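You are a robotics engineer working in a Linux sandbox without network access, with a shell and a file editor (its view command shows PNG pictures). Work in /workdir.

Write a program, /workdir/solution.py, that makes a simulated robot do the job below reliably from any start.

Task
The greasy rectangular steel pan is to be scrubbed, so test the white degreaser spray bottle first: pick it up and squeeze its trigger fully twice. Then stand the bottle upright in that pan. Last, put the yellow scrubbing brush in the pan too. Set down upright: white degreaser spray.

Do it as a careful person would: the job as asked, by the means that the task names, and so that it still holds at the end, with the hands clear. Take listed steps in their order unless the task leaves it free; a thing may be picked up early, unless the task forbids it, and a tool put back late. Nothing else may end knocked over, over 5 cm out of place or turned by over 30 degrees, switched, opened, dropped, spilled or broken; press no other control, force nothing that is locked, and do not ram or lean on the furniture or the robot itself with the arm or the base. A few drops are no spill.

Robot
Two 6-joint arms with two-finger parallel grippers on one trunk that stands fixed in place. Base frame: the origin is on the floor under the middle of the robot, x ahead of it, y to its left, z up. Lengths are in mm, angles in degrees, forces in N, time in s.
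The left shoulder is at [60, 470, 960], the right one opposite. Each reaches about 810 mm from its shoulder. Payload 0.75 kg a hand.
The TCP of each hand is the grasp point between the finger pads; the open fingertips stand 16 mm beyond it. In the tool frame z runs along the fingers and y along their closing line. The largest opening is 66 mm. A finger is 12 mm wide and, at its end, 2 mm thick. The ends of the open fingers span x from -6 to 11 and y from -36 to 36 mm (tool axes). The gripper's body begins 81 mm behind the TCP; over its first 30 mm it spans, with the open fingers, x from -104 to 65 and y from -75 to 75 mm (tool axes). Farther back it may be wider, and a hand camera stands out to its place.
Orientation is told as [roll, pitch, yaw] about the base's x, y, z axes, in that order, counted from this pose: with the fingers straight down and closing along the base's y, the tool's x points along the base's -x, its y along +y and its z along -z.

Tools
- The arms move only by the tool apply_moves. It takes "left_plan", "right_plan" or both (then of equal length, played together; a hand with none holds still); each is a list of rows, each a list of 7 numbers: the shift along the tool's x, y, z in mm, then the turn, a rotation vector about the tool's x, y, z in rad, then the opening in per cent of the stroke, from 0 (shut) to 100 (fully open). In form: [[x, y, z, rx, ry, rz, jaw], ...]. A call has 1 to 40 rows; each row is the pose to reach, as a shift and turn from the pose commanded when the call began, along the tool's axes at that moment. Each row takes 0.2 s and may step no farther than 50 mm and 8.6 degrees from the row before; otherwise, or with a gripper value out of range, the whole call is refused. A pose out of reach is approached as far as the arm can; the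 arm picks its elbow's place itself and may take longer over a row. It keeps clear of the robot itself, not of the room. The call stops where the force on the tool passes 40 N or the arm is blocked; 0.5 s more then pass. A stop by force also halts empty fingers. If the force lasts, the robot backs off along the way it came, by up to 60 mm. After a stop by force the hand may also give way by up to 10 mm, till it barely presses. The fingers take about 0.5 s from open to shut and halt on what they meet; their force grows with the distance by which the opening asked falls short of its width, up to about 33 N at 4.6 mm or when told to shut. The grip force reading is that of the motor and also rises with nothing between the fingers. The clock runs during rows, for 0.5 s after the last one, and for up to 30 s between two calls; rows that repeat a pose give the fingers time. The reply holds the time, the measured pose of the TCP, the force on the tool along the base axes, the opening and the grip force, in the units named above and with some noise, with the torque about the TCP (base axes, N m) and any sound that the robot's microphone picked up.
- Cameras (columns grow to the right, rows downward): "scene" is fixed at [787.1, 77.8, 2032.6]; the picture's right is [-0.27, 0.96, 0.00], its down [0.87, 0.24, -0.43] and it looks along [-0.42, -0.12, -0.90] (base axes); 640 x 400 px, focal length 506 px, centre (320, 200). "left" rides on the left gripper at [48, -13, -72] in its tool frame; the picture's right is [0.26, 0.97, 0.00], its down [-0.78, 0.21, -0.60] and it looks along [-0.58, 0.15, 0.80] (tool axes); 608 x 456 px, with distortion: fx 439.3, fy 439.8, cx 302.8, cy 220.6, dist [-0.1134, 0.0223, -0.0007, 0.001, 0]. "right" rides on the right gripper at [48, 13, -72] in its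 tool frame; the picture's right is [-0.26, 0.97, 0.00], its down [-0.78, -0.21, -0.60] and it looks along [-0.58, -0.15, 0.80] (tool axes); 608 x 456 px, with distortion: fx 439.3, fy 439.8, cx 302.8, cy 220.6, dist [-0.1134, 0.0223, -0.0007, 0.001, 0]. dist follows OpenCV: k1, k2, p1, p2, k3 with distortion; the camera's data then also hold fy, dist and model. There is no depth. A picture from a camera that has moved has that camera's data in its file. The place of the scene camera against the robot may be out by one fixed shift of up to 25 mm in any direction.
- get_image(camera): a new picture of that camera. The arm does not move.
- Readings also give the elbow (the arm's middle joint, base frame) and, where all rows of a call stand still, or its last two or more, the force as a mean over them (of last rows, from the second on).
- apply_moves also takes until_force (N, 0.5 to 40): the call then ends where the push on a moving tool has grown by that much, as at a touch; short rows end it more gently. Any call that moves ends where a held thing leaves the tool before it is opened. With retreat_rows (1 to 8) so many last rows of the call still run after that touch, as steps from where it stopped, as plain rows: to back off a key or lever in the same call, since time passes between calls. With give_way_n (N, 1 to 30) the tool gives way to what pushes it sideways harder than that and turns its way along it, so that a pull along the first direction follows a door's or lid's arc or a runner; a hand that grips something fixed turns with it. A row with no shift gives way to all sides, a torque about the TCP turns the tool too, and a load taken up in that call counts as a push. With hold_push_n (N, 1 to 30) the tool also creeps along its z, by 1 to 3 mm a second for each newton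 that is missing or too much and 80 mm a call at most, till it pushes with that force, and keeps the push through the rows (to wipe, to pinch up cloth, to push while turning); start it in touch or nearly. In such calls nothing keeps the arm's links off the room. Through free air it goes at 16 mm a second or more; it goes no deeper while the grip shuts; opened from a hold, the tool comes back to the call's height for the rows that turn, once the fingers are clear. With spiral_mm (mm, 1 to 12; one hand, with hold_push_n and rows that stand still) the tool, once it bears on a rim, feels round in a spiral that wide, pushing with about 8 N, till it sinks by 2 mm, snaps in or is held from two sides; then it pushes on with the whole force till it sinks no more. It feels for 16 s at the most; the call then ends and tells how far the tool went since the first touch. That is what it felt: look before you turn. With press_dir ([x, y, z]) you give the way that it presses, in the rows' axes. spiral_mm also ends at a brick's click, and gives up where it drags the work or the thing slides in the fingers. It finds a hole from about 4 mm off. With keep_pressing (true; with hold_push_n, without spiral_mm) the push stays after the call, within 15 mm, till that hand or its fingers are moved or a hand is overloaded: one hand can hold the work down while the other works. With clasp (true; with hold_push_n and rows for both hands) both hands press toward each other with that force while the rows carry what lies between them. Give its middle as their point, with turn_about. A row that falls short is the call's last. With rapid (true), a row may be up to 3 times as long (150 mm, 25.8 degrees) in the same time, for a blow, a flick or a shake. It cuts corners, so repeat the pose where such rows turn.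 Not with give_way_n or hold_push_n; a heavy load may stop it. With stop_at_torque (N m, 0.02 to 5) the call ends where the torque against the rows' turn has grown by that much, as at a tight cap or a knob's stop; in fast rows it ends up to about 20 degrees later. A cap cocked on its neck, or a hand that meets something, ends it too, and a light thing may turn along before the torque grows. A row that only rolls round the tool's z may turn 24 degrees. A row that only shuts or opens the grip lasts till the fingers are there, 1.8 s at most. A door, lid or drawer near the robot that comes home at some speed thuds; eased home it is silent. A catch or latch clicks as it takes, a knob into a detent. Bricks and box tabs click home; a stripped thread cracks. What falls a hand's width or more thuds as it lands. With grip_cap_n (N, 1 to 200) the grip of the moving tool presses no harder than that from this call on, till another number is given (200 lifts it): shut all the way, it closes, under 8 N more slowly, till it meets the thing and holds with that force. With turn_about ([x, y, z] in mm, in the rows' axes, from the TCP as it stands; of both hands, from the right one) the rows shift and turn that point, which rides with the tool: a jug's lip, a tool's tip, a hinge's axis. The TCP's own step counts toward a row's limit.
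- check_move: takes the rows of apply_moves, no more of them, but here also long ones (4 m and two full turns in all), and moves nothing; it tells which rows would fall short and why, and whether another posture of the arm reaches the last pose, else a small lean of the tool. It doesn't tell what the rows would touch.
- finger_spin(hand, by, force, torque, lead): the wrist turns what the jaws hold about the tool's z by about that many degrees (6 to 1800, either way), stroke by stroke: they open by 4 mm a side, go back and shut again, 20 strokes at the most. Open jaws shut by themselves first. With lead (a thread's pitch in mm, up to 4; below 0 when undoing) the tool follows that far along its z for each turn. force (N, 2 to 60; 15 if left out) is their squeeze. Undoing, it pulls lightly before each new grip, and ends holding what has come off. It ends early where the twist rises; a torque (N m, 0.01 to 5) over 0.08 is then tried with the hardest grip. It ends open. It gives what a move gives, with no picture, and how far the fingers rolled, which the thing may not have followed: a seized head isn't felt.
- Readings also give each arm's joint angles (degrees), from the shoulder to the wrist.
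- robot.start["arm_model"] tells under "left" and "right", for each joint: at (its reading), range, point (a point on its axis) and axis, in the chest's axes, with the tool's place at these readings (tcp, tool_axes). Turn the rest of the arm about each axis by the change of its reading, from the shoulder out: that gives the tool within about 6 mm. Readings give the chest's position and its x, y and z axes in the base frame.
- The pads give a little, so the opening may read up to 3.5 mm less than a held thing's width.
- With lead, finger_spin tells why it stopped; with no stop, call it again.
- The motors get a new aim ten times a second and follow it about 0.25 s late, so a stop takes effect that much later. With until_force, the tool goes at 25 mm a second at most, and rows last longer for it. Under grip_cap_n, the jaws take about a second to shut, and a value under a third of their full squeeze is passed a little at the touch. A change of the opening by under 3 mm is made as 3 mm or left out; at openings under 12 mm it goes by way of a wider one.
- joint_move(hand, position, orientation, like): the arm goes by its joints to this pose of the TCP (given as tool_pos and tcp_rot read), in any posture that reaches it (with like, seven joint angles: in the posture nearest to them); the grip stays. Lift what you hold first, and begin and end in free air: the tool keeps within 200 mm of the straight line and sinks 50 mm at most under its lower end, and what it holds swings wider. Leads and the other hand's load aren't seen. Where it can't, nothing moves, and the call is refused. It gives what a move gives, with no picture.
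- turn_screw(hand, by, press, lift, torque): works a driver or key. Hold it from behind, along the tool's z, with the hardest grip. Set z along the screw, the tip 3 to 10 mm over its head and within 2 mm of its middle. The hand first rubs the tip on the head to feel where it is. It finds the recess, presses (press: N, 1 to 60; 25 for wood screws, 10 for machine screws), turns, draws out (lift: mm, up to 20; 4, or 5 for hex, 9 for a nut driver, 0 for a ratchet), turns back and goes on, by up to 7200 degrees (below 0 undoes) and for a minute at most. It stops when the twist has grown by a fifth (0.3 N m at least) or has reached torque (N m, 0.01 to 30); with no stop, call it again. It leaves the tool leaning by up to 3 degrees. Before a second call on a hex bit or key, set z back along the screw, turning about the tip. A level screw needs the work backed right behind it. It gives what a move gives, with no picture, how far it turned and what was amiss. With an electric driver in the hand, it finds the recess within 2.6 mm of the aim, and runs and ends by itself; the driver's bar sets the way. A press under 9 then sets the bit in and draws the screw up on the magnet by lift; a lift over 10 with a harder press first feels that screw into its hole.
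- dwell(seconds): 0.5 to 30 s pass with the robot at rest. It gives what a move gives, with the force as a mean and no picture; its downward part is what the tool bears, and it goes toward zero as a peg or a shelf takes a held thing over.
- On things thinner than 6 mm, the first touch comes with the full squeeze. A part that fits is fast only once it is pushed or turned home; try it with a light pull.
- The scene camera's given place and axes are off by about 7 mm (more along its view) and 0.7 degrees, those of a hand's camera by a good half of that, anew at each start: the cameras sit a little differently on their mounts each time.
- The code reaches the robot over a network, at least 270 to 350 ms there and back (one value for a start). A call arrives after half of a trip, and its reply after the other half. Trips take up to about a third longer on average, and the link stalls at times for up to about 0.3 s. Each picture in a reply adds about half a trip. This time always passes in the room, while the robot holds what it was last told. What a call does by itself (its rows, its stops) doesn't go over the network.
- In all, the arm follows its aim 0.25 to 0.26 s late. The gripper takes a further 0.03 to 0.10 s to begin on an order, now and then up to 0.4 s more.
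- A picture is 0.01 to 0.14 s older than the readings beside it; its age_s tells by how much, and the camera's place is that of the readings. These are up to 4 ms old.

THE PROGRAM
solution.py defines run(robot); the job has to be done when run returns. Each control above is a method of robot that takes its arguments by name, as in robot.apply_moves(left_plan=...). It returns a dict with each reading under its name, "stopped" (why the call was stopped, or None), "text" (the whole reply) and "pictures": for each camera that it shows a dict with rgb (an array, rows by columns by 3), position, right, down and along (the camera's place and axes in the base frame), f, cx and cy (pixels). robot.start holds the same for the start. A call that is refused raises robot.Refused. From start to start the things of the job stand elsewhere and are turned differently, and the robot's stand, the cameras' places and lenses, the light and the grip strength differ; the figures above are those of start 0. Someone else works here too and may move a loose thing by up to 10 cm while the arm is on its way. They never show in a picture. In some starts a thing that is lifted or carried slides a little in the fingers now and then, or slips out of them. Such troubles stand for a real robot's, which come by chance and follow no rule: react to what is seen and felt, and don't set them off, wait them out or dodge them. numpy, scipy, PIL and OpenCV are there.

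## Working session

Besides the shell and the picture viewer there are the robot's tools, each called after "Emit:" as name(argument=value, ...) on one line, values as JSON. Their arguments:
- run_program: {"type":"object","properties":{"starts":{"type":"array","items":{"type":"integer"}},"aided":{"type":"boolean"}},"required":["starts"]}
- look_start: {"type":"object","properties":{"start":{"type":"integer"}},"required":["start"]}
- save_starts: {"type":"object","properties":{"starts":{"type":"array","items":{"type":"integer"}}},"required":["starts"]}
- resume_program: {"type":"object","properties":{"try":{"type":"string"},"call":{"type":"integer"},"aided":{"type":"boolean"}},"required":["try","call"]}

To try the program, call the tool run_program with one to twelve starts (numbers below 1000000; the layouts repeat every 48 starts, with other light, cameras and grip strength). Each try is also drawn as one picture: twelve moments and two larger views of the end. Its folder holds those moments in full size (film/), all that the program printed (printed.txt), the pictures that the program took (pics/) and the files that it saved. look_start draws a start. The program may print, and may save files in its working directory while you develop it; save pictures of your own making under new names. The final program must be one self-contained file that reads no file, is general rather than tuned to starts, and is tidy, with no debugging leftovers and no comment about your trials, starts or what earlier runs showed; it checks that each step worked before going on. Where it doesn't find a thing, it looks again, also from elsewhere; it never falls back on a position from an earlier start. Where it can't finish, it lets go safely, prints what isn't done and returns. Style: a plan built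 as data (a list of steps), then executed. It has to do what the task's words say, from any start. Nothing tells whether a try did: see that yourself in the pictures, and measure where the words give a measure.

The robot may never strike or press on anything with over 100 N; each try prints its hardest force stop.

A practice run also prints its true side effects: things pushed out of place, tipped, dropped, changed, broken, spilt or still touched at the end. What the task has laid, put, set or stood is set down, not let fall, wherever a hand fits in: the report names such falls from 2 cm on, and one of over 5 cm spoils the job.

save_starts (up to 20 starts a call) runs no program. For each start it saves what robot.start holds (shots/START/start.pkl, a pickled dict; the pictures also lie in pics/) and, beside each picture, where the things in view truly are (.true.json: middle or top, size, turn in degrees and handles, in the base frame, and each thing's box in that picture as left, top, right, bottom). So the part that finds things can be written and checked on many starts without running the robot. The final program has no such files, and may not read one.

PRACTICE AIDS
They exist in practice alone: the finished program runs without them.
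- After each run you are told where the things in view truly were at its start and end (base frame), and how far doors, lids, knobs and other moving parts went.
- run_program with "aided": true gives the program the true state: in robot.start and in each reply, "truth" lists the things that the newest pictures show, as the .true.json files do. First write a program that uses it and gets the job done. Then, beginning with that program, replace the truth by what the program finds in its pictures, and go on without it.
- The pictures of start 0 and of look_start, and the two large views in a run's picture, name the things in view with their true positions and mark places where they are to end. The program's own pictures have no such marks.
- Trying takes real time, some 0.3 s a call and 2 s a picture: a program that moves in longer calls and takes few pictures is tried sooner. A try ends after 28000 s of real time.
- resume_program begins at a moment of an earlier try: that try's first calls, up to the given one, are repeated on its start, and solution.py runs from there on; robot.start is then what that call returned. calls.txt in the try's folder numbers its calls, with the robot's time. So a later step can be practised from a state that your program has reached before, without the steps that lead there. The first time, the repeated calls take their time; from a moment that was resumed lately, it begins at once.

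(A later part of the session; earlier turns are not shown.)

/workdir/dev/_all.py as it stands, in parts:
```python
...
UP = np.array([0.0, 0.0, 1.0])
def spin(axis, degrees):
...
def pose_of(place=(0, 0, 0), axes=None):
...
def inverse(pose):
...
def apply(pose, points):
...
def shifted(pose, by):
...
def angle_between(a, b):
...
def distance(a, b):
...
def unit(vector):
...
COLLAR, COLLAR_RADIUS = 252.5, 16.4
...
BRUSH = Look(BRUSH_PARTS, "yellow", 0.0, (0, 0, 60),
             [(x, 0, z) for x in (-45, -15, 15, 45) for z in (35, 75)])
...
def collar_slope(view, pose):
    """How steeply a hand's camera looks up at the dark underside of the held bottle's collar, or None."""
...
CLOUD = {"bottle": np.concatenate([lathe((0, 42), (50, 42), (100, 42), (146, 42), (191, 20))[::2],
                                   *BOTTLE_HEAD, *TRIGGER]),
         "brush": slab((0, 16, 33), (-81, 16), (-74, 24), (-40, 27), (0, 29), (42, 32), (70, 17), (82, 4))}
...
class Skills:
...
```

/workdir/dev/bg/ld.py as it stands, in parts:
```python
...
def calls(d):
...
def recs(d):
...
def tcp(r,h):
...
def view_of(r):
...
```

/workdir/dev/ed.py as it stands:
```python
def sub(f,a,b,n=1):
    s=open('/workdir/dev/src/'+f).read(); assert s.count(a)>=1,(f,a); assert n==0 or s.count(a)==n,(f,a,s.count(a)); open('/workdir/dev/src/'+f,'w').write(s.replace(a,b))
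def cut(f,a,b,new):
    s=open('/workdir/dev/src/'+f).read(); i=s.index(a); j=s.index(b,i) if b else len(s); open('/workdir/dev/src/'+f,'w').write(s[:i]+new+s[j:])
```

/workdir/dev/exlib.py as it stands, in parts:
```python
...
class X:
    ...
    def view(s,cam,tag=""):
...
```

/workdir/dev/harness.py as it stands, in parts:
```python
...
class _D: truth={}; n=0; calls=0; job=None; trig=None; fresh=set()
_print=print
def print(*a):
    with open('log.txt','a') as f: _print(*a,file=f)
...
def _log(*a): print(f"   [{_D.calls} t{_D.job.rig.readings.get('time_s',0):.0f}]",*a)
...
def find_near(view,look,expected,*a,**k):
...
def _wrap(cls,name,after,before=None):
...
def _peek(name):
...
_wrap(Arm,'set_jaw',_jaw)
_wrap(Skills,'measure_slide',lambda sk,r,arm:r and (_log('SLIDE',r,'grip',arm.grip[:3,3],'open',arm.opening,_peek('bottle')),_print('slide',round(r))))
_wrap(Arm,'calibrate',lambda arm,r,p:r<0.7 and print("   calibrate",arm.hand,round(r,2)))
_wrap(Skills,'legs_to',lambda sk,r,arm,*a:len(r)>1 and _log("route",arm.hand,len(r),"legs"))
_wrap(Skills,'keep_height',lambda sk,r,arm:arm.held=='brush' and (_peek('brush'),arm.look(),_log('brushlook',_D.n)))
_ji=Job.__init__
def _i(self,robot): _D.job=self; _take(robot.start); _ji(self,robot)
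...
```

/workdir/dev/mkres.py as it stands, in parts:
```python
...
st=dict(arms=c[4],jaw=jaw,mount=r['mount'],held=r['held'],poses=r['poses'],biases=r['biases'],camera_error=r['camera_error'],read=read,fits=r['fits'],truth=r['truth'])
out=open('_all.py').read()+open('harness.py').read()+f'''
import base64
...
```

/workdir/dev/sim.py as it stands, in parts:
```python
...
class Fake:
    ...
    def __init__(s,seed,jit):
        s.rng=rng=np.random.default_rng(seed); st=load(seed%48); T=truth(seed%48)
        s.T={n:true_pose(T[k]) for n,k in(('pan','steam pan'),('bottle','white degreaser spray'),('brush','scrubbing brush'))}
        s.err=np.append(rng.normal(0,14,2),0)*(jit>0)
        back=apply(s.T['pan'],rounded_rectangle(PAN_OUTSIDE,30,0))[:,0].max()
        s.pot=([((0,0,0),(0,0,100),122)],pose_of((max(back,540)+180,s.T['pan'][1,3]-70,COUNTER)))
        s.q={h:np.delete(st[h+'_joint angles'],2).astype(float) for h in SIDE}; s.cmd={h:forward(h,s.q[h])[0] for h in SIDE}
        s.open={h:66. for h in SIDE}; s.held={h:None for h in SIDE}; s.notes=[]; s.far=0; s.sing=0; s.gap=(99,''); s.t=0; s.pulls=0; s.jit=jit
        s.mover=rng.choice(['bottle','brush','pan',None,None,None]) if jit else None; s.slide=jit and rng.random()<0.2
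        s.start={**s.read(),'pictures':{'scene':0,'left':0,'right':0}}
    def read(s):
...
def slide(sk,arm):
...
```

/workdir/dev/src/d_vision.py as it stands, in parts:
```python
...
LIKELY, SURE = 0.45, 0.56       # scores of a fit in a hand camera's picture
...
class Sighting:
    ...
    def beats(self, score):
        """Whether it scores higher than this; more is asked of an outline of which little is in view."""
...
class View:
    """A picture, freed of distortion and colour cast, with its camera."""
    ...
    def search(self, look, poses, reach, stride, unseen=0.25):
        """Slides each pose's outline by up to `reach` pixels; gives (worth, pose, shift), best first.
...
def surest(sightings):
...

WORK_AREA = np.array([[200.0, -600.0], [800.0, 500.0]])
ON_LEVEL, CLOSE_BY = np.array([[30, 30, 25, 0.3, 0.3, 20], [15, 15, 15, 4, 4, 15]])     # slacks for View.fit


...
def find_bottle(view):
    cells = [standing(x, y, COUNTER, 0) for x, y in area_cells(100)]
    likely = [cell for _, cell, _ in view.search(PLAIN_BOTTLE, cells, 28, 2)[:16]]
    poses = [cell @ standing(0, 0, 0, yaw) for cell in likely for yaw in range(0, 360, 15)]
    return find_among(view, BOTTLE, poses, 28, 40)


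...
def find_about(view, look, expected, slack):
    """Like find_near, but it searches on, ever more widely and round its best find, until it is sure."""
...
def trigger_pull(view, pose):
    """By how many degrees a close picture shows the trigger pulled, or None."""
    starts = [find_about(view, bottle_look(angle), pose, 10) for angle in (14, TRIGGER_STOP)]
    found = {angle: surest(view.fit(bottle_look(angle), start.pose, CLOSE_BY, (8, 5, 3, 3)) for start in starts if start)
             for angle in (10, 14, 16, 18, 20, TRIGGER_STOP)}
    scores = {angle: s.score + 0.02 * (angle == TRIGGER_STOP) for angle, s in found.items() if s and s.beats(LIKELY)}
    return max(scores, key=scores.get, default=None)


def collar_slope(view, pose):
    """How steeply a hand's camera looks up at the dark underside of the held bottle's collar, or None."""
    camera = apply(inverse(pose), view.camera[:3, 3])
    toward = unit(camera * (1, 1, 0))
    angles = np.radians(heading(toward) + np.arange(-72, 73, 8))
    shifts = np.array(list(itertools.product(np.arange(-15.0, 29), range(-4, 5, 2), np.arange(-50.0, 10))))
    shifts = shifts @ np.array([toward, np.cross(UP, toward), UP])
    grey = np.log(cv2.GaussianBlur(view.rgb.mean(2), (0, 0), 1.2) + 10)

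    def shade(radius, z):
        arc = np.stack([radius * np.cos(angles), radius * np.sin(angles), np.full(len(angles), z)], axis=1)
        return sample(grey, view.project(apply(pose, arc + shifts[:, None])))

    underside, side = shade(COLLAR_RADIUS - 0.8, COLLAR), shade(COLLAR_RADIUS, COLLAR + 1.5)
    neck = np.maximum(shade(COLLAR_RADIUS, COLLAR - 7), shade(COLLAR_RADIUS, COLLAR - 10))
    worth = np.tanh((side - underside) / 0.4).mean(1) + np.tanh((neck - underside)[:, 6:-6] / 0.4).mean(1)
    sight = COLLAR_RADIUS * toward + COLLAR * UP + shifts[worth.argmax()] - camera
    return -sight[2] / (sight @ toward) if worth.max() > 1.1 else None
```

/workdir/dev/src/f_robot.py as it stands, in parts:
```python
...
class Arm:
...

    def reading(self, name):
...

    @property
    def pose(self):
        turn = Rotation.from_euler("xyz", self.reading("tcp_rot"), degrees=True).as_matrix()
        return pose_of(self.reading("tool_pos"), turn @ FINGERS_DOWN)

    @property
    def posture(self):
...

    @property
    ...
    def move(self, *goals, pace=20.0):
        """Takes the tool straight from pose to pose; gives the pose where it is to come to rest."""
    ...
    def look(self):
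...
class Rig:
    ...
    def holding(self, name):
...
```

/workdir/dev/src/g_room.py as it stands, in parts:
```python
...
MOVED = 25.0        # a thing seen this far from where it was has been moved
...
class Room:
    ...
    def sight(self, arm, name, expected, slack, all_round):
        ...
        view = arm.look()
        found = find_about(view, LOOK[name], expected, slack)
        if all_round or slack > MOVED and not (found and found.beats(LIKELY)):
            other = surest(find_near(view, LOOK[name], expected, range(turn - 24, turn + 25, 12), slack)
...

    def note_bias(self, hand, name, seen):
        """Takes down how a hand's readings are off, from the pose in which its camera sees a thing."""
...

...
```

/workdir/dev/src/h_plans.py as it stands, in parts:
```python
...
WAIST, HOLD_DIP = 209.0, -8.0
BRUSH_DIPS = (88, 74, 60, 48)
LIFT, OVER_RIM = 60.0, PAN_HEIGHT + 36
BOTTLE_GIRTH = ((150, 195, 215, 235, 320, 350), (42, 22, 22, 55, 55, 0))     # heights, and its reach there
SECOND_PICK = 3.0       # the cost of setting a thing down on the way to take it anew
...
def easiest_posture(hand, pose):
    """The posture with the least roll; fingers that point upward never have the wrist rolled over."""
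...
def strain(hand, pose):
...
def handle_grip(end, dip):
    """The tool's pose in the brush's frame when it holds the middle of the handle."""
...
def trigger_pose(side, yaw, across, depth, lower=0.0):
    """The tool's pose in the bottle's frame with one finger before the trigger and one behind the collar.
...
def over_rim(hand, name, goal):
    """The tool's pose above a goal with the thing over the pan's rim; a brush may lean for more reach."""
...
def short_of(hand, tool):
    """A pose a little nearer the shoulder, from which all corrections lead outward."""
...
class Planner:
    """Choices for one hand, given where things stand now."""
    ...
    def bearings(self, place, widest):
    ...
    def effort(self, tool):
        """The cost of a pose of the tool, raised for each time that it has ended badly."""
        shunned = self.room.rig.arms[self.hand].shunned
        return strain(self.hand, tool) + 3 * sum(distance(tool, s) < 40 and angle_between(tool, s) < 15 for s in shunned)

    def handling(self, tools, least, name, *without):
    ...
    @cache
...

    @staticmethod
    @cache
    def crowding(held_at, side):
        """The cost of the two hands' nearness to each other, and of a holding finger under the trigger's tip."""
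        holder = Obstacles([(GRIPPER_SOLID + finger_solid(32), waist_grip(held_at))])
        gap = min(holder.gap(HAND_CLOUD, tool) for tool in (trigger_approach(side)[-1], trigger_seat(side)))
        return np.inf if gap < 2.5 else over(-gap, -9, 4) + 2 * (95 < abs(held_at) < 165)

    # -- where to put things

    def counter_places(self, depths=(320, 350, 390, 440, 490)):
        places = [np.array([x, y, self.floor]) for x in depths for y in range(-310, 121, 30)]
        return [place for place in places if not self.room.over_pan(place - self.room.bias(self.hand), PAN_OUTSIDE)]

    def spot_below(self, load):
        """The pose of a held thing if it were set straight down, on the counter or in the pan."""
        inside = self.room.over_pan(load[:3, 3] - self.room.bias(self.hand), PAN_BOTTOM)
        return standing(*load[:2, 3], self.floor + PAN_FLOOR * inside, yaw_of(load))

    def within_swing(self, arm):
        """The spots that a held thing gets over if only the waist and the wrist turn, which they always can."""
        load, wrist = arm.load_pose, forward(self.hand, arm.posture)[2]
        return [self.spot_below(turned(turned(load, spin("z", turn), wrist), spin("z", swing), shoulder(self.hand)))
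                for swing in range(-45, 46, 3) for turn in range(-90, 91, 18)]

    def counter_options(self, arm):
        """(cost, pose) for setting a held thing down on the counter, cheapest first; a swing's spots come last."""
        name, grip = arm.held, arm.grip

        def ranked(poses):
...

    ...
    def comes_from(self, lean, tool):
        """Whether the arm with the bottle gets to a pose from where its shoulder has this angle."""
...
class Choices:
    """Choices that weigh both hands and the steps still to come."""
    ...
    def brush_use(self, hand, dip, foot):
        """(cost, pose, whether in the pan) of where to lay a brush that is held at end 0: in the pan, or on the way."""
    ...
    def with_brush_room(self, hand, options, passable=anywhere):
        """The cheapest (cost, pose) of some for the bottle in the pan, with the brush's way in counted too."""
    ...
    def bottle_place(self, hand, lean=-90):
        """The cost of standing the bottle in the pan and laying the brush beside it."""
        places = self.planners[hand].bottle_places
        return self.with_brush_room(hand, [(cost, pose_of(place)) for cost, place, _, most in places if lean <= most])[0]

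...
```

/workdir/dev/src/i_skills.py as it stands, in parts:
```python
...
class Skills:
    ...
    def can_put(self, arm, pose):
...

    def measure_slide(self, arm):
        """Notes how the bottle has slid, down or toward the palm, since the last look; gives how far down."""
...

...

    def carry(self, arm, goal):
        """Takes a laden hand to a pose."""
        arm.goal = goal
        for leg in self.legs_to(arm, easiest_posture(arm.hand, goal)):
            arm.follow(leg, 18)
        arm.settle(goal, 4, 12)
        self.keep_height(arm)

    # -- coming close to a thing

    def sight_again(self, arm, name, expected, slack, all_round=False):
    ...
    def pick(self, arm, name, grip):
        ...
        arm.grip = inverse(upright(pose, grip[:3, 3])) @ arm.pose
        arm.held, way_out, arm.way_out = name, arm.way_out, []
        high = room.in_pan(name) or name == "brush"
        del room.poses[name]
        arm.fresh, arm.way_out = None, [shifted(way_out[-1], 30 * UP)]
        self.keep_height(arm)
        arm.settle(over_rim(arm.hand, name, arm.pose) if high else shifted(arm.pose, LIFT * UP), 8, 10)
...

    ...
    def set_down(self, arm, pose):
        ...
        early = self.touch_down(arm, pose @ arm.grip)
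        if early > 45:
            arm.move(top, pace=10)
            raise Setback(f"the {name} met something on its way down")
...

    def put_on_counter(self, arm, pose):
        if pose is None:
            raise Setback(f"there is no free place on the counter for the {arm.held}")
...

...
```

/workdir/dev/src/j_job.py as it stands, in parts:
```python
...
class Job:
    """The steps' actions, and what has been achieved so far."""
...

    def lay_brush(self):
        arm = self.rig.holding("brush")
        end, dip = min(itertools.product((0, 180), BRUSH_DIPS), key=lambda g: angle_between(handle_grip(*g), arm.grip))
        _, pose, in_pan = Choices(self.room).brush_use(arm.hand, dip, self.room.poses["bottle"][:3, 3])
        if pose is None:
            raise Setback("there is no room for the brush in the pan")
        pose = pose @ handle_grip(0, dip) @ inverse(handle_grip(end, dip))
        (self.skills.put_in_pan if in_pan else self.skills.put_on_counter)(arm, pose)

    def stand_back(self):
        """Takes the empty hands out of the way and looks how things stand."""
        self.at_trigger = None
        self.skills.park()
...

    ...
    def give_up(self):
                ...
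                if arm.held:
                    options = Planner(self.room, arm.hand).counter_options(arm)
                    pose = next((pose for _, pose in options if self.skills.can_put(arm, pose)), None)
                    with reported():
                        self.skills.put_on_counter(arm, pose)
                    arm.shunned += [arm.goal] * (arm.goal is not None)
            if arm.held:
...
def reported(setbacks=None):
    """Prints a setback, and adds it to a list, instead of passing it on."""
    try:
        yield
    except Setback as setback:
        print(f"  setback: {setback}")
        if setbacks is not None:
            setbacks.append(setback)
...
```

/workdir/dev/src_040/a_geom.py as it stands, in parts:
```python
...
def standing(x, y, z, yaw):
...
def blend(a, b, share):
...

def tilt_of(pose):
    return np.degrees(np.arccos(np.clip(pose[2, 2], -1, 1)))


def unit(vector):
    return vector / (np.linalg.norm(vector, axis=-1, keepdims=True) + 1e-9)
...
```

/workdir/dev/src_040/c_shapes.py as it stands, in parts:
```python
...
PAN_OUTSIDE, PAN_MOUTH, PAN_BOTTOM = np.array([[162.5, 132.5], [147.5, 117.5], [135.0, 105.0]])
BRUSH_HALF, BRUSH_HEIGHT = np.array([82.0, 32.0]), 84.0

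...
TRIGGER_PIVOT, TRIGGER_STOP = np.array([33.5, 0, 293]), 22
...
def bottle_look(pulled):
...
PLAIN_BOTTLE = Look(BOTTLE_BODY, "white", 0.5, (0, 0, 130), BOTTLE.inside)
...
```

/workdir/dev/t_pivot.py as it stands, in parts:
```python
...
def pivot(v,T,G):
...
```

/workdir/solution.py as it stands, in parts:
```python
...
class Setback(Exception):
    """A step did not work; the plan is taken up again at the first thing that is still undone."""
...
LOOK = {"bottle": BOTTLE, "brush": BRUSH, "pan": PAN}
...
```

```bash
cd /workdir/dev; grep -v "survey" ../runs/042_start4076/log.txt | cut -c1-190 | sed -n 1,40p; cat > x4.py <<'E'
from ld import *
np.set_printoptions(suppress=True,precision=1,linewidth=200)
for c in calls('042_start4076')[31:49]:
    if 'right_tool_pos' in c[3]:
        rows=c[2].get('right_plan',[])
        print(c[0],c[1],len(rows),rows and np.array(rows[-1][:3]),c[3]['right_tool_pos'],c[3]['right_tcp_rot'],c[3]['right_opening'],c[3]['right_wrist_force'],np.delete(c[3]['right_joint angles'],2))
E
python x4.py
```

```text
take the hands out of the view
find the pan, the bottle and the brush
pick up the bottle
   [7 t10] pick right bottle bearing -70 dip -8
   [12 t24] #3 r bottle sc 0.75 seen 0.61 col 1.00 d [  3.4 -16.1   7.4] dyaw -1 tilt 5.9 tcp [-34.3 124.3 204.3]
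   [13 t24] #4 r bottle sc 0.72 seen 0.61 col 1.00 d [-0.4 -0.2  0.1] dyaw -1 tilt 5.9 tcp [-34.6 123.7 203.9]
  setback: a pose is out of the right arm's reach
pick up the bottle
   [17 t34] pick right bottle bearing -50 dip -8
   [23 t45] #7 r bottle sc 0.71 seen 0.25 col 1.00 d [ 6.9  1.5 -8.1] dyaw -2 tilt 5.7 tcp [-90.6 103.  216.3]
   [25 t48] #8 r bottle sc 0.70 seen 0.28 col 1.00 d [0.9 1.  0.2] dyaw -2 tilt 5.6 tcp [-90.2  96.3 209.2]
   [27 t52] #9 r bottle sc 0.66 seen 0.41 col 1.00 d [-1.2  0.4 -0.1] dyaw -0 tilt 5.7 tcp [-49.5  57.2 210. ]
   [29 t56] #10 r bottle sc 0.66 seen 0.57 col 1.00 d [-0.8  1.3 -0.8] dyaw 0 tilt 5.7 tcp [-27.   30.1 210. ]
   [31 t60] #11 r bottle sc 0.71 seen 0.32 col 1.00 d [-0.9  0.5 -0.3] dyaw 0 tilt 5.7 tcp [  2.5  -2.3 210. ]
   [37 t68] picked right bottle open 31.9 grip [  2.6  -2.9 210.2] bias [  7.9 -11.6  -1.5] true [ 664.8 -147.5  913. ] yaw 97 tilt 1
bring the free hand to the trigger
   [40 t79] carried to [ 597.7 -222.1  910.2] yaw 131 err 3.6 open 31.9 q [  6.  35.  70. -78. -77.  79.]
   [44 t86] touch 30.7 xy [-0.8  0.7] open 31.0 true [ 582.3 -215.8  855. ] yaw 132 tilt 1
pick up the bottle
   [49 t98] pick right bottle bearing -90 dip -8
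   [53 t104] #18 r bottle sc 0.61 seen 0.38 col 1.00 d [ 4.   0.2 -0.1] dyaw -1 tilt 4.9 tcp [  7.8 120.2 211.2]
   [55 t108] #19 r bottle sc 0.59 seen 0.41 col 1.00 d [-0.6 -0.8  1. ] dyaw -1 tilt 5.5 tcp [ -2.8 128.1 204.3]
   [57 t113] #20 r bottle sc 0.65 seen 0.40 col 1.00 d [-2.4  0.5 -0. ] dyaw -1 tilt 5.8 tcp [ -4.9  76.7 210.8]
   [59 t116] #21 r bottle sc 0.73 seen 0.58 col 1.00 d [-0.9  0.7 -1.5] dyaw 0 tilt 5.7 tcp [  0.2  39.7 210.2]
   [61 t120] #22 r bottle sc 0.74 seen 0.43 col 1.00 d [-0.5  1.  -0.1] dyaw 0 tilt 5.4 tcp [ -1.8  -2.7 210.8]
   [68 t130] picked right bottle open 32.2 grip [ -0.8  -4.  211.2] bias [  7.5 -10.   -2.2] true [ 581.3 -215.8  916. ] yaw 132 tilt 0
bring the free hand to the trigger
   [68 t130] route right 3 legs
   [73 t147] carried to [ 330.5 -100.4  911.9] yaw 169 err 2.4 open 32.2 q [ 37.  -3. 126. -51. -57.  47.]
   [79 t155] #28 l bottle sc 0.78 seen 0.43 col 1.00 d [-6.4  8.3 -6.1] dyaw 1 tilt 3.1 tcp [ 91.3 -93.8 277. ]
   [81 t157] #29 l bottle sc 0.82 seen 0.38 col 0.72 d [ 1.2 -3.   2.1] dyaw 2 tilt 3.4 tcp [ 101.4 -103.5  268.2]
   [83 t161] #30 l bottle sc 0.77 seen 0.44 col 1.00 d [-1.4  2.5  0.2] dyaw -1 tilt 3.2 tcp [ 70.  -57.7 274. ]
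   [85 t164] #31 l bottle sc 0.76 seen 0.45 col 1.00 d [-0.2 -0.3 -0.2] dyaw 0 tilt 3.4 tcp [ 48.6 -37.8 272.2]
   [87 t168] #32 l bottle sc 0.67 seen 0.55 col 1.00 d [-1.1 -0.3 -0.5] dyaw -0 tilt 3.4 tcp [ 29.9 -18.8 260.6]
squeeze the trigger fully
   [89 t168] #34 l bottle sc 0.67 seen 0.55 col 1.00 d [ 0.1 -0.  -0.3] dyaw 0 tilt 3.4 tcp [ 30.  -18.9 260.8]
   [91 t172] #35 l bottle sc 0.73 seen 0.45 col 0.64 d [-0.4 -0.7  1. ] dyaw -0 tilt 3.2 tcp [ 13.5   0.1 250.7]
   [94 t188] TEXT apply_moves ['heard: click']
   [95 t190] SHUT 49.9 true [317.4 -99.4 906. ] yaw 168 tilt 7 trigger 22.0
   [99 t210] PULL 22 0.6459756559170113
32 apply_moves 1 [0 0 0] [658.4, -165.1, 1063.8] [143.7, -80.4, -99.4] 41.9 [-11.8, -5.1, 0.9] [ 20.2  34.4  82.7 -36.9 -41.7  38.3]
33 apply_moves 3 [0 0 0] [658.8, -165.3, 1063.8] [142.9, -80.3, -98.7] 31.9 [-11.7, -5.0, 0.9] [ 20.2  34.4  82.6 -36.8 -41.6  38.4]
35 apply_moves 12 [-83.9   2.   27.3] [680.1, -156.3, 1122.7] [143.2, -80.7, -98.5] 31.9 [-15.9, -6.4, -9.0] [ 20.1  34.6  70.1 -49.  -32.7  53. ]
38 apply_moves 15 [ -4.6  12.  -98.3] [601.8, -215.5, 1122.4] [144.6, -80.6, -64.4] 31.9 [9.9, 2.3, -2.5] [  6.7  34.8  69.9 -78.  -75.8  78.1]
39 apply_moves 4 [-4.8  1.7 -0.1] [600.4, -217.3, 1120.3] [139.1, -80.2, -58.4] 31.9 [-1.7, 0.9, -8.5] [  6.5  34.8  70.1 -78.5 -76.4  79. ]
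41 apply_moves 7 [39.7 -6.2 -3.9] [601.6, -217.3, 1094.9] [137.3, -80.3, -57.2] 31.9 [4.1, 1.3, 0.0] [  6.5  36.2  72.6 -77.6 -76.6  75.3]
42 apply_moves 4 [6.3 1.2 0.5] [599.4, -215.1, 1094.6] [146.5, -79.3, -65.6] 31.0 [9.8, 2.4, 2.6] [  6.8  36.8  72.8 -75.9 -77.8  73.5]
43 apply_moves 5 [ 7.  -4.3 -4. ] [599.7, -215.4, 1094.4] [145.8, -79.5, -65.4] 31.0 [7.2, 1.8, 3.8] [  6.8  36.5  73.2 -75.9 -77.4  73.3]
45 apply_moves 4 [ 4.9 -1.1 -0.5] [599.7, -215.5, 1094.4] [145.5, -79.6, -65.0] 31.0 [-0.8, 0.9, 6.4] [  6.8  36.5  73.2 -76.  -77.4  73.4]
46 apply_moves 2 [0 0 0] [600.1, -216.5, 1088.8] [139.2, -80.6, -59.0] 42.2 [5.0, 0.3, 3.9] [  6.6  36.5  73.3 -77.4 -76.9  73.9]
47 apply_moves 9 [29.6 -2.3 -4. ] [599.7, -217.7, 1063.1] [143.3, -80.1, -62.7] 42.2 [3.8, 2.4, 6.6] [  6.5  38.8  74.9 -76.  -78.5  69.7]
48 apply_moves 3 [0 0 0] [600.1, -217.9, 1059.1] [144.2, -80.4, -63.7] 66.0 [3.4, 0.9, 3.6] [  6.4  39.2  75.  -76.  -78.5  68.9]
49 apply_moves 18 [ -37.9    8.9 -130.2] [576.6, -349.5, 1063.1] [139.0, -80.2, -58.7] 66.0 [20.6, -1.7, -5.0] [ -8.8  34.7  82.1 -82.9 -92.1  69.6]
```

```bash
cd /workdir/dev; cat > x4.py <<'E'
from ld import *
np.set_printoptions(suppress=True,precision=1,linewidth=200)
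tot=0;bad=0
for f in sorted(glob.glob('/workdir/runs/042*/log.txt')):
    d=f.split('/')[-2]; out=[]
    for k,r in enumerate(recs(d),1):
        h=r['cam']
        if h!='scene' and r['held'][h][0]=='bottle':
            G=r['held'][h][1]; G=pose_of((G[0,3],G[1,3],min(G[2,3],212)),G[:3,:3])
            s=collar_slope(view_of(r),tcp(r,h)@inverse(G)); out.append(f"{k}:{s and round(s,2)}")
    print(d[9:],*out)
E
python x4.py
```

```text
4059 9:2.34 10:2.36 12:2.36 13:2.36 20:2.36 25:2.38 31:2.7 32:2.68 35:2.68
4069 8:2.0 9:2.02 11:2.02 19:2.24 20:1.9 23:1.92 31:2.19 32:1.68 35:1.69 43:2.15 44:2.17 46:2.14 47:2.14 53:2.14 58:2.13 64:2.12 65:2.11 68:2.11
4070 9:2.53 10:2.53 12:2.53 13:2.53 19:2.53 24:2.51 30:2.51 31:2.51 33:2.51
4071 9:1.96 10:1.97 12:1.96 13:1.96 19:1.97 24:1.96 30:1.97 31:1.97 33:1.97
4074 8:2.24 9:2.24 11:2.26 12:2.24 18:2.24 23:2.26 29:2.27 30:2.27 32:2.27
4076 12:1.92 13:1.92 15:1.92 23:1.89 24:1.89 26:1.88 27:1.88 33:1.89 38:1.86 44:1.81 45:1.81 48:1.81
4079 9:2.69 10:2.71 12:2.73 13:2.74 20:2.74 25:2.69 31:2.62 32:2.62 34:2.65
5041 8:2.17 9:2.19 11:2.19 12:2.19 18:2.19 23:2.23 29:2.27 30:2.26 32:2.26
5046 8:2.23 9:2.23 11:2.25 12:2.24 19:2.25 24:2.34 31:2.32 32:2.31 34:2.31
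5052 9:1.98 10:1.98 12:1.98 13:1.98 19:2.0 24:2.03 30:2.05 31:2.05 33:2.05
5059 8:2.23 9:2.36 11:2.38 19:2.44 20:2.45 22:2.52 23:2.52 30:2.52 35:2.5 41:2.5 42:2.49 45:2.49
5066 9:2.12 10:2.14 12:2.12 20:2.14 21:2.14 23:2.38 24:2.38 30:2.38 35:2.38 41:2.35 42:2.37 45:2.37
```

```bash
cd /workdir/dev; rm -rf src_042; cp -r src src_042; python - <<'E'
from ed import *
sub('d_vision.py','''def collar_slope(view, pose):''','''def pivoted_brush(view, tool, grip):
    """The pose of a held brush that has turned between the fingers, or None where it hasn't."""
    def fit(angle, sunk):
        pose = tool @ pose_of(axes=spin("y", angle)) @ inverse(shifted(grip, sunk * UP))
        return view.fit(BRUSH, pose, IN_HAND, (12, 8, 5, 3, 3))

    best = max((fit(angle, sunk) for angle in range(-35, 36, 5) for sunk in (0, 4, 8)), key=lambda s: s.score)
    return best.pose if best.score > max(LIKELY, fit(0, 0).score + 0.3) else None


def collar_slope(view, pose):''')
sub('d_vision.py','''ON_LEVEL, CLOSE_BY = np.array([[30, 30, 25, 0.3, 0.3, 20], [15, 15, 15, 4, 4, 15]])     # slacks for View.fit
''','''# Slacks for View.fit
ON_LEVEL, CLOSE_BY, IN_HAND = np.array([[30, 30, 25, 0.3, 0.3, 20], [15, 15, 15, 4, 4, 15], [3, 3, 3, 2, 2, 2]])
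''')
cut('i_skills.py','''    def measure_slide(self, arm):''','''    def carry(self, arm, goal):''','''    @staticmethod
    def measure_slide(arm):
        """Notes how the bottle has slid in the fingers, down or toward the palm."""
        slope = collar_slope(arm.look(), arm.pose @ inverse(arm.fresh[0] if arm.fresh else arm.grip))
        if slope is not None:
            fresh_grip, fresh_slope = arm.fresh = arm.fresh or (arm.grip, slope)
            camera = (fresh_grip @ arm.mount)[:3, 3]
            down = (COLLAR - camera[2]) * max(1 - slope / fresh_slope, 0)
            inward = (np.hypot(*camera[:2]) - COLLAR_RADIUS) * max(1 - fresh_slope / slope, 0)
            grip = shifted(fresh_grip, down * UP + inward * unit(fresh_grip[:3, 2] * (1, 1, 0)))
            if distance(grip, arm.grip) > 5:
                arm.grip = grip

    @staticmethod
    def measure_pivot(arm):
        """Notes how the brush has turned in the fingers; gives whether it has."""
        pose = pivoted_brush(arm.look(), arm.pose, arm.grip)
        if pose is not None:
            arm.grip = inverse(pose) @ arm.pose
        return pose is not None

    def keep_height(self, arm):
        """Looks how the load sits in the fingers, and lifts it by as much as it has sunk."""
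        lowest = arm.load_height
        (self.measure_slide if arm.held == "bottle" else self.measure_pivot)(arm)
        if arm.load_height < lowest - 3:
            arm.move(shifted(arm.pose, (lowest - arm.load_height) * UP), pace=10)

''')
sub('f_robot.py','''    @property
    def cloud(self):''','''    @property
    def load_height(self):
        return apply(self.load_pose, CLOUD[self.held])[:, 2].min()

    @property
    def cloud(self):''')
sub('i_skills.py','''        if early > 45:
''','''        if early > 45 or early > 15 and name == "brush" and self.measure_pivot(arm):
''')
sub('i_skills.py','''    def put_on_counter(self, arm, pose):
''','''    def free_spot(self, arm):
        """The handiest pose on the counter for a held thing, or None."""
        options = Planner(self.room, arm.hand).counter_options(arm)
        return next((pose for _, pose in options if self.can_put(arm, pose)), None)

    def put_on_counter(self, arm, pose):
''')
sub('j_job.py','''                    options = Planner(self.room, arm.hand).counter_options(arm)
                    pose = next((pose for _, pose in options if self.skills.can_put(arm, pose)), None)
                    with reported():
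                        self.skills.put_on_counter(arm, pose)
''','''                    with reported():
                        self.skills.put_on_counter(arm, self.skills.free_spot(arm))
''')
cut('j_job.py','''    def lay_brush(self):''','''    def stand_back(self):''','''    def lay_brush(self):
        """Lays the brush in the pan, or on the counter if it has to be taken anew for that."""
        arm = self.rig.holding("brush")
        end, dip = min(itertools.product((0, 180), HELD_DIPS), key=lambda g: angle_between(handle_grip(*g), arm.grip))
        _, pose, in_pan = Choices(self.room).brush_use(arm.hand, dip, self.room.poses["bottle"][:3, 3])
        if pose is None:
            self.skills.put_on_counter(arm, self.skills.free_spot(arm))
        else:
            pose = pose @ handle_grip(0, dip) @ inverse(handle_grip(end, dip))
            (self.skills.put_in_pan if in_pan else self.skills.put_on_counter)(arm, pose)

''')
sub('h_plans.py','''BRUSH_DIPS = (88, 74, 60, 48)
''','''BRUSH_DIPS = (88, 74, 60, 48)
HELD_DIPS = (116, 102, *BRUSH_DIPS, 34, 20)     # a brush may pivot in the fingers
''')
s=open('harness.py').read()
i=s.index("_wrap(Skills,'measure_slide'"); j=s.index("\n",i)
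s=s[:i]+'''def _ms(name):
    f=getattr(Skills,name)
    def g(arm):
        G=arm.grip; r=f(arm)
        if arm.grip is not G:
            _log('SLIDE',arm.held,'grip',arm.grip[:3,3],'turn',round(angle_between(G,arm.grip)),'open',arm.opening,_peek(arm.held)); _print('slide',arm.held,round((arm.grip-G)[2,3]),round(angle_between(G,arm.grip)))
        elif arm.held=='brush': _log('brushlook',_D.n)
        return r
    setattr(Skills,name,staticmethod(g))
_ms('measure_slide'); _ms('measure_pivot')'''+s[j:]
s=s.replace("_wrap(Skills,'keep_height',lambda sk,r,arm:arm.held=='brush' and (_peek('brush'),arm.look(),_log('brushlook',_D.n)))\n","")
open('harness.py','w').write(s)
E
sed -n '80,200p' sim.py
```

```text
    if distance(P,expected)>slack+25: return None
    return turned(shifted(P,f.rng.normal(0,.7,3)),turn_matrix(f.rng.normal(0,.015,3)),apply(P,LOOK[name].middle))
def slide(sk,arm):
    f=sk.rig.robot
    if f.slide and f.T['bottle'][2,3]>900 and f.rng.random()<.3:
        f.slide=False; f.notes.append('slide'); arm.grip=shifted(arm.grip,40*UP); f.held[arm.hand]=('bottle',shifted(f.held[arm.hand][1],40*UP)); return 40.
    return 0.
def cal(arm,p): arm.mount=np.eye(4)
Room.survey=survey; Room.overview=lambda *a:None; Room.check_over_pan=over; Room.sight=sight; Arm.calibrate=cal; Arm.look=lambda a:None; Skills.measure_slide=slide; A.trigger_pull=lambda v,p:22
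if __name__=='__main__':
  for seed in eval(sys.argv[1]):
    f=Fake(seed,len(sys.argv)>2); out=io.StringIO(); t0=time.time()
    with contextlib.redirect_stdout(out):
        try: run(f)
        except Exception: print('setback',traceback.format_exc()[-900:])
    for c in (Planner,Choices):
        for m in vars(c).values():
            if hasattr(m,'cache_clear'): m.cache_clear()
    L=out.getvalue().split('\n'); ok=f.pulls==2 and f.level(f.T['bottle'])>COUNTER and f.level(f.T['brush'])>COUNTER and not any(f.held.values())
    sb=[l.split('setback')[1][2:] for l in L if 'setback' in l]
    if 'Traceback' in out.getvalue(): print(out.getvalue()[-900:])
    print(seed,'OK ' if ok else 'FAIL',f'{time.time()-t0:.0f}s',f.gap,f.far,'sing',f.sing,*[n for k,n in enumerate(f.notes) if not k or f.notes[k-1]!=n or n[0] in 'lr'],'|',*dict((x,0) for x in [f'{s}*{sb.count(s)};' for s in sb]),flush=True)
```

```bash
cd /workdir/dev; python - <<'E'
s=open('sim.py').read()
s=s.replace("def slide(sk,arm):\n    f=sk.rig.robot","def slide(arm):\n    f=arm.rig.robot").replace("Skills.measure_slide=slide;","Skills.measure_slide=staticmethod(slide); Skills.measure_pivot=staticmethod(pivot);")
s=s.replace("def cal(arm,p)",'''def pivot(arm):
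    f=arm.rig.robot
    if f.pivot and f.T['brush'][2,3]>900 and f.rng.random()<.5:
        a=f.pivot; f.pivot=0; f.notes.append(f'pivot{a}'); D=pose_of(axes=spin('y',-a))
        arm.grip=shifted(arm.grip,4*UP)@D; f.held[arm.hand]=('brush',shifted(f.held[arm.hand][1],4*UP)@D); return True
    return False
def cal(arm,p)''')
s=s.replace("        s.start={","        s.pivot=int(rng.choice([-22,-22,-22,22,0])) if jit else 0\n        s.start={")
open('sim.py','w').write(s)
E
python - <<'E'
import sys; sys.path.insert(0,'/workdir/dev')
from ld import *
G=handle_grip(0,60)@pose_of(axes=spin('y',22)); print(np.degrees(np.arcsin(-G[2,2])))
E
python -c "import ld"; (timeout 560 python sim.py "range(48,96,2)" j > s0.txt 2>&1 &) ; timeout 560 python sim.py "range(49,96,2)" j > s1.txt 2>&1; sleep 5; cut -c1-210 s0.txt s1.txt
```

```text
81.99999999999997
48 OK  18s (2, 'pan:r:None') 583 sing 0 rbo rbr pivot-22 |
50 OK  22s (4, 'bottle:r:None') 593 sing 0 lbo rbr pivot-22 lbr |
52 OK  30s (4, 'bottle:l:None') 590 sing 0 rbo slide rbo rbr pivot-22 rbr |
54 OK  13s (6, 'bottle:l:None') 583 sing 0 rbo rbr pivot-22 |
56 OK  16s (6, 'bottle:l:None') 573 sing 0 rbo rbr lbr |
58 OK  20s (6, 'bottle:l:None') 586 sing 0 rbo rbr lbr pivot-22 |
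60 OK  19s (6, 'bottle:l:None') 578 sing 0 rbo rbr pivot-22 rbr |
62 OK  14s (5, 'bottle:l:None') 574 sing 0 rbo rbr pivot22 |
64 OK  23s (5, 'bottle:l:None') 604 sing 0 moved brush rbo rbr pivot-22 rbr | a pose is out of the right arm's reach*1;
66 OK  20s (5, 'bottle:l:None') 603 sing 8 rbo rbr pivot-22 lbr |
68 OK  14s (-3, 'pan:r:None') 566 sing 0 rbo rbr pivot22 |
70 OK  13s (4, 'bottle:l:None') 582 sing 0 moved pan rbo rbr |
72 OK  21s (5, 'bottle:l:None') 579 sing 0 moved pan rbo slide rbo lbr pivot-22 |
74 OK  13s (6, 'bottle:l:None') 577 sing 0 rbo rbr pivot22 |
76 OK  21s (-1, 'pan:l:None') 587 sing 0 moved pan rbo rbr lbr pivot22 |
78 OK  27s (4, 'bottle:l:None') 594 sing 29 moved bottle rbo rbr pivot-22 rbr |
80 OK  34s (5, 'bottle:r:None') 592 sing 0 rbo rbo lbo rbr pivot-22 lbr |
82 OK  22s (5, 'bottle:l:None') 603 sing 0 rbo rbr lbr pivot-22 |
84 OK  21s (4, 'bottle:l:None') 585 sing 0 rbo rbo rbr pivot22 lbr |
86 OK  18s (5, 'bottle:l:None') 572 sing 0 moved bottle rbo rbr pivot22 lbr |
88 OK  14s (-1, 'pan:r:None') 599 sing 0 rbo rbr pivot22 |
90 OK  15s (5, 'bottle:l:None') 601 sing 0 moved brush rbo rbr pivot-22 |
92 OK  31s (6, 'bottle:r:None') 578 sing 0 moved pan rbo lbo rbr pivot-22 lbr |
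94 OK  22s (-9, 'pan:r:None') 558 sing 0 moved brush rbo slide rbo rbr pivot22 |
49 OK  22s (5, 'bottle:l:None') 577 sing 0 moved bottle rbo rbr lbr pivot-22 | the bottle has been moved*1;
51 OK  19s (3, 'bottle:l:None') 584 sing 0 moved pan rbo rbr lbr pivot-22 |
53 OK  34s (6, 'bottle:r:None') 578 sing 0 rbo lbo rbr pivot-22 lbr |
55 OK  20s (6, 'bottle:l:None') 572 sing 0 rbo lbr pivot-22 |
57 OK  15s (6, 'bottle:l:None') 575 sing 0 rbo lbr |
59 OK  17s (6, 'bottle:l:None') 579 sing 0 rbo rbr pivot-22 lbr |
61 OK  29s (6, 'bottle:l:None') 586 sing 0 moved brush rbo rbo rbr pivot-22 rbr |
63 OK  17s (6, 'bottle:l:None') 601 sing 0 rbo rbr pivot-22 lbr |
65 OK  16s (5, 'bottle:l:None') 600 sing 0 rbo rbr pivot-22 | a pose is out of the right arm's reach*1;
67 OK  23s (6, 'bottle:l:None') 579 sing 0 moved pan rbo rbr pivot-22 rbr |
69 OK  25s (6, 'bottle:l:None') 576 sing 0 rbo rbo rbr lbr |
71 OK  17s (6, 'bottle:l:None') 577 sing 0 rbo rbr lbr |
73 OK  31s (4, 'bottle:r:None') 604 sing 0 moved bottle lbo rbo rbr pivot-22 rbr | the bottle has been moved*1; a pose is out of the right arm's reach*1;
75 OK  18s (-6, 'pan:r:None') 573 sing 0 rbo rbr pivot22 |
77 OK  14s (5, 'bottle:l:None') 598 sing 0 rbo rbr pivot-22 rbr | a pose is out of the right arm's reach*1;
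79 OK  27s (5, 'bottle:l:None') 561 sing 0 rbo slide rbo rbr | the bottle has slid in the fingers*1;
81 OK  19s (5, 'bottle:l:None') 597 sing 0 rbo rbr lbr |
83 OK  18s (7, 'bottle:l:None') 570 sing 0 moved brush rbo rbo rbr pivot22 rbr |
85 OK  17s (6, 'bottle:l:None') 600 sing 0 rbo rbr pivot-22 lbr |
87 OK  13s (5, 'bottle:l:None') 598 sing 0 rbo rbr pivot-22 | a pose is out of the right arm's reach*1;
89 OK  30s (-2, 'pan:l:None') 569 sing 0 moved bottle lbo slide lbo lbr pivot22 | the bottle has been moved*1; the bottle has slid in the fingers*1;
91 OK  26s (6, 'bottle:l:None') 581 sing 0 moved bottle rbo rbr | the bottle has been moved*1;
93 OK  22s (5, 'bottle:l:None') 587 sing 0 moved brush rbo rbr pivot-22 lbr |
95 OK  19s (5, 'bottle:l:None') 572 sing 0 moved pan rbo rbr pivot-22 lbr |
```

```bash
cd /workdir/dev; python - <<'E'
from ed import *
cut('i_skills.py','''    def keep_height(self, arm):''','''    def carry(self, arm, goal):''','''    def keep_height(self, arm):
        """Looks how the load sits in the fingers, and lifts it by as much as it has sunk."""
        grip, height = arm.grip, arm.load_height
        (self.measure_slide if arm.held == "bottle" else self.measure_pivot)(arm)
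        if arm.load_height < height - 3:
            arm.move(shifted(arm.pose, (height - arm.load_height) * UP), pace=10)
        if angle_between(grip, arm.grip) > 10:
            raise Setback(f"the {arm.held} has turned in the fingers")

''')
sub('j_job.py','''    """Prints a setback, and adds it to a list, instead of passing it on."""
    try:
        yield
    except Setback as setback:
        print(f"  setback: {setback}")
''','''    """Prints whatever goes wrong, and adds it to a list; nothing may end the program with a thing in the air."""
    try:
        yield
    except Exception as setback:
        print(f"  setback: {setback if isinstance(setback, Setback) else repr(setback)}")
''')
s=open('harness.py').read()
s=s.replace("_ji=Job.__init__",'''_rep=reported
@contextmanager
def reported(setbacks=None):
    with _rep(setbacks):
        try: yield
        except Setback: raise
        except Exception: print(_tb.format_exc()[-1200:]); raise
_ji=Job.__init__''')
open('harness.py','w').write(s)
E
./mk.sh final; cd ..; awk 'length>120{print FILENAME":"FNR": "length}' solution.py; python -m pycodestyle --max-line-length=120 solution.py 2>&1 | head; python - <<'E'
import ast,re
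s=open('/workdir/solution.py').read(); t=ast.parse(s); names=set()
for n in ast.walk(t):
    if isinstance(n,(ast.FunctionDef,ast.ClassDef)): names.add(n.name)
    if isinstance(n,ast.Name) and isinstance(n.ctx,ast.Store): names.add(n.id)
    if isinstance(n,ast.Attribute) and isinstance(n.ctx,ast.Store): names.add(n.attr)
    if isinstance(n,ast.arg): names.add(n.arg)
print([n for n in names if len(re.findall(r'\b'+n+r'\b',s))<2])
E
awk 'length>120{print FNR": "$0}' solution.py; grep -n -i "start\b.*[0-9]\|trial\|earlier run\|debug\|truth\|open(" solution.py | head
```

```text
solution.py:660: 121
solution.py:1234: 122
solution.py:1328: 126
solution.py:1384: 121
solution.py:1474: 121
solution.py:1475: 122
solution.py:1505: 121
solution.py:1530: 125
solution.py:1637: 121
python3.13: No module named pycodestyle
['BRUSH_HALF', 'tilt_of']
660:     found = {angle: surest(view.fit(bottle_look(angle), start.pose, CLOSE_BY, (8, 5, 3, 3)) for start in starts if start)
1234:             if other and other.beats(LIKELY) and not (found and found.beats(LIKELY) and found.worth > other.worth - 0.03):
1328:     return [trigger_pose(side, 42, 11.5, depth, lower) for depth, lower in ((-125, 22), (-80, 6), (-48, 0), (-20, 0), (7, 0))]
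1384:         return strain(self.hand, tool) + 3 * sum(distance(tool, s) < 40 and angle_between(tool, s) < 15 for s in shunned)
1474:                  for place in self.counter_places(range(320, 611, 40))[::2] for bearing in self.bearings(place, 80)[::2]]
1475:         poses = [pose for pose in poses if name != "bottle" or self.comes_from(arm.lean, shifted(pose @ grip, LIFT * UP))]
1505:                     posture = easiest_posture(self.hand, short_of(self.hand, over_rim(self.hand, "bottle", pose @ grip)))
1530:                         way = (blend(pose @ grip, over_rim(self.hand, "brush", pose @ grip), share) for share in (0, 0.5, 1))
1637:         return self.with_brush_room(hand, [(cost, pose_of(place)) for cost, place, _, most in places if lean <= most])[0]
660:    found = {angle: surest(view.fit(bottle_look(angle), start.pose, CLOSE_BY, (8, 5, 3, 3)) for start in starts if start)
783:    return list(np.linspace(start, goal, int(np.abs(goal - start).max() // 3) + 2))
793:    origin, path = forward(hand, start)[0], [start]
819:    first, last = forward(hand, start)[0], forward(hand, goal)[0]
820:    count = int(max(np.abs(goal - start)[:3].max(), angle_between(first, last)) / 1.5) + 1
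823:        posture = posture_with(hand, (start + share * (goal - start))[:3], blend(first, last, share)[:3, :3], path[-1])
841:    posture = posture_with(hand, (goal[0], *start[1:3]), forward(hand, goal)[0][:3, :3], goal)
876:    most_lean = max(farthest_lean(hand, goal) - 0.5, start[1]) if level else np.inf
1035:        for posture in np.linspace(start, goal, int((np.abs(goal - start) / SWING).max()) + 2)[1:]:
```

```bash
cd /workdir/dev; python - <<'E'
from ed import *
sub('i_skills.py','''        self.keep_height(arm)
        arm.way_out = []

''','''        self.keep_height(arm)

''')
sub('i_skills.py','''        arm.goal = goal
''','''        arm.goal, arm.way_out = goal, []
''')
sub('i_skills.py','''        arm.held, way_out, arm.way_out = name, arm.way_out, []
        high = room.in_pan(name) or name == "brush"
        del room.poses[name]
        arm.fresh, arm.way_out = None, [shifted(way_out[-1], 30 * UP)]
''','''        arm.held, arm.fresh, arm.way_out = name, None, [shifted(arm.way_out[-1], 30 * UP)]
        high = room.in_pan(name) or name == "brush"
        del room.poses[name]
''')
sub('c_shapes.py','BRUSH_HALF, BRUSH_HEIGHT = np.array([82.0, 32.0]), 84.0','BRUSH_HEIGHT = 84.0')
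sub('a_geom.py','''def tilt_of(pose):
    return np.degrees(np.arccos(np.clip(pose[2, 2], -1, 1)))


''','')
sub('d_vision.py','''    starts = [find_about(view, bottle_look(angle), pose, 10) for angle in (14, TRIGGER_STOP)]
    found = {angle: surest(view.fit(bottle_look(angle), start.pose, CLOSE_BY, (8, 5, 3, 3)) for start in starts if start)
''','''    rough = [s.pose for angle in (14, TRIGGER_STOP) if (s := find_about(view, bottle_look(angle), pose, 10))]
    found = {angle: surest(view.fit(bottle_look(angle), guess, CLOSE_BY, (8, 5, 3, 3)) for guess in rough)
''')
cut('g_room.py','''        found = find_about(view, LOOK[name], expected, slack)
''','''    def note_bias''','''        found = likely(find_about(view, LOOK[name], expected, slack))
        if all_round or slack > MOVED and not found:
            other = likely(surest(find_near(view, LOOK[name], expected, range(turn - 24, turn + 25, 12), slack)
                                  for turn in range(60, 360, 60)))
            if other and not (found and found.worth > other.worth - 0.03):
                found = other
        return found.pose if found else None

''')
sub('d_vision.py','''WORK_AREA = ''','''def likely(sighting):
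    return sighting if sighting and sighting.beats(LIKELY) else None


WORK_AREA = ''')
sub('d_vision.py','''    likely = [cell for _, cell, _ in view.search(PLAIN_BOTTLE, cells, 28, 2)[:16]]
    poses = [cell @ standing(0, 0, 0, yaw) for cell in likely for yaw in range(0, 360, 15)]''','''    promising = [cell for _, cell, _ in view.search(PLAIN_BOTTLE, cells, 28, 2)[:16]]
    poses = [cell @ standing(0, 0, 0, yaw) for cell in promising for yaw in range(0, 360, 15)]''')
sub('d_vision.py','for angle, s in found.items() if s and s.beats(LIKELY)}','for angle, s in found.items() if likely(s)}')
sub('h_plans.py','''    return [trigger_pose(side, 42, 11.5, depth, lower) for depth, lower in ((-125, 22), (-80, 6), (-48, 0), (-20, 0), (7, 0))]''','''    return [trigger_pose(side, 42, 11.5, depth, lower)
            for depth, lower in ((-125, 22), (-80, 6), (-48, 0), (-20, 0), (7, 0))]''')
sub('h_plans.py','''        shunned = self.room.rig.arms[self.hand].shunned
        return strain(self.hand, tool) + 3 * sum(distance(tool, s) < 40 and angle_between(tool, s) < 15 for s in shunned)''','''        shunned = self.room.rig.arms[self.hand].shunned
        times = sum(distance(tool, pose) < 40 and angle_between(tool, pose) < 15 for pose in shunned)
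        return strain(self.hand, tool) + 3 * times''')
sub('h_plans.py','''                 for place in self.counter_places(range(320, 611, 40))[::2] for bearing in self.bearings(place, 80)[::2]]
        poses = [pose for pose in poses if name != "bottle" or self.comes_from(arm.lean, shifted(pose @ grip, LIFT * UP))]
''','''                 for place in self.counter_places(range(320, 611, 40))[::2]
                 for bearing in self.bearings(place, 80)[::2]]
        if name == "bottle":
            poses = [pose for pose in poses if self.comes_from(arm.lean, shifted(pose @ grip, LIFT * UP))]
''')
sub('h_plans.py','''                    posture = easiest_posture(self.hand, short_of(self.hand, over_rim(self.hand, "bottle", pose @ grip)))
''','''                    above = over_rim(self.hand, "bottle", pose @ grip)
                    posture = easiest_posture(self.hand, short_of(self.hand, above))
''')
sub('h_plans.py','''                        way = (blend(pose @ grip, over_rim(self.hand, "brush", pose @ grip), share) for share in (0, 0.5, 1))
''','''                        above = over_rim(self.hand, "brush", pose @ grip)
                        way = (blend(pose @ grip, above, share) for share in (0, 0.5, 1))
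''')
sub('h_plans.py','''        places = self.planners[hand].bottle_places
        return self.with_brush_room(hand, [(cost, pose_of(place)) for cost, place, _, most in places if lean <= most])[0]''','''        options = [(cost, pose_of(place)) for cost, place, _, most in self.planners[hand].bottle_places if lean <= most]
        return self.with_brush_room(hand, options)[0]''')
T='def tilt_of(pose): return np.degrees(np.arccos(np.clip(pose[2, 2], -1, 1)))\n'
s=open('harness.py').read(); open('harness.py','w').write(s.replace("_print=print\n",T+"_print=print\n"))
open('ld.py','a').write(T)
E
./mk.sh final; awk 'length>120{print FNR": "$0}' ../solution.py; python -m pyflakes ../solution.py; ./mk.sh; python -c "import ld"; python sim.py "[64,65,68,75,87,94,88,89]" j | cut -c1-200
```

```text
64 OK  23s (5, 'bottle:l:None') 574 sing 0 moved brush rbo rbr pivot-22 rbr | the brush has turned in the fingers*1;
65 OK  15s (5, 'bottle:l:None') 600 sing 0 rbo rbr pivot-22 | the brush has turned in the fingers*1;
68 OK  18s (5, 'pan:r:None') 581 sing 0 rbo rbr pivot22 rbr | the brush has turned in the fingers*1;
75 OK  20s (5, 'bottle:l:None') 573 sing 0 rbo rbr pivot22 | the brush has turned in the fingers*1;
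87 OK  14s (5, 'bottle:l:None') 595 sing 0 rbo rbr pivot-22 | the brush has turned in the fingers*1;
94 OK  26s (5, 'bottle:l:None') 575 sing 0 moved brush rbo slide rbo rbr pivot22 rbr | the brush has turned in the fingers*1;
88 OK  16s (5, 'bottle:l:None') 599 sing 0 rbo rbr pivot22 | the brush has turned in the fingers*1;
89 OK  29s (5, 'bottle:r:None') 569 sing 0 moved bottle lbo slide lbo lbr pivot22 | the bottle has been moved*1; the bottle has slid in the fingers*1; the brush has turned in the fingers*1;
python3.13: No module named pyflakes
```

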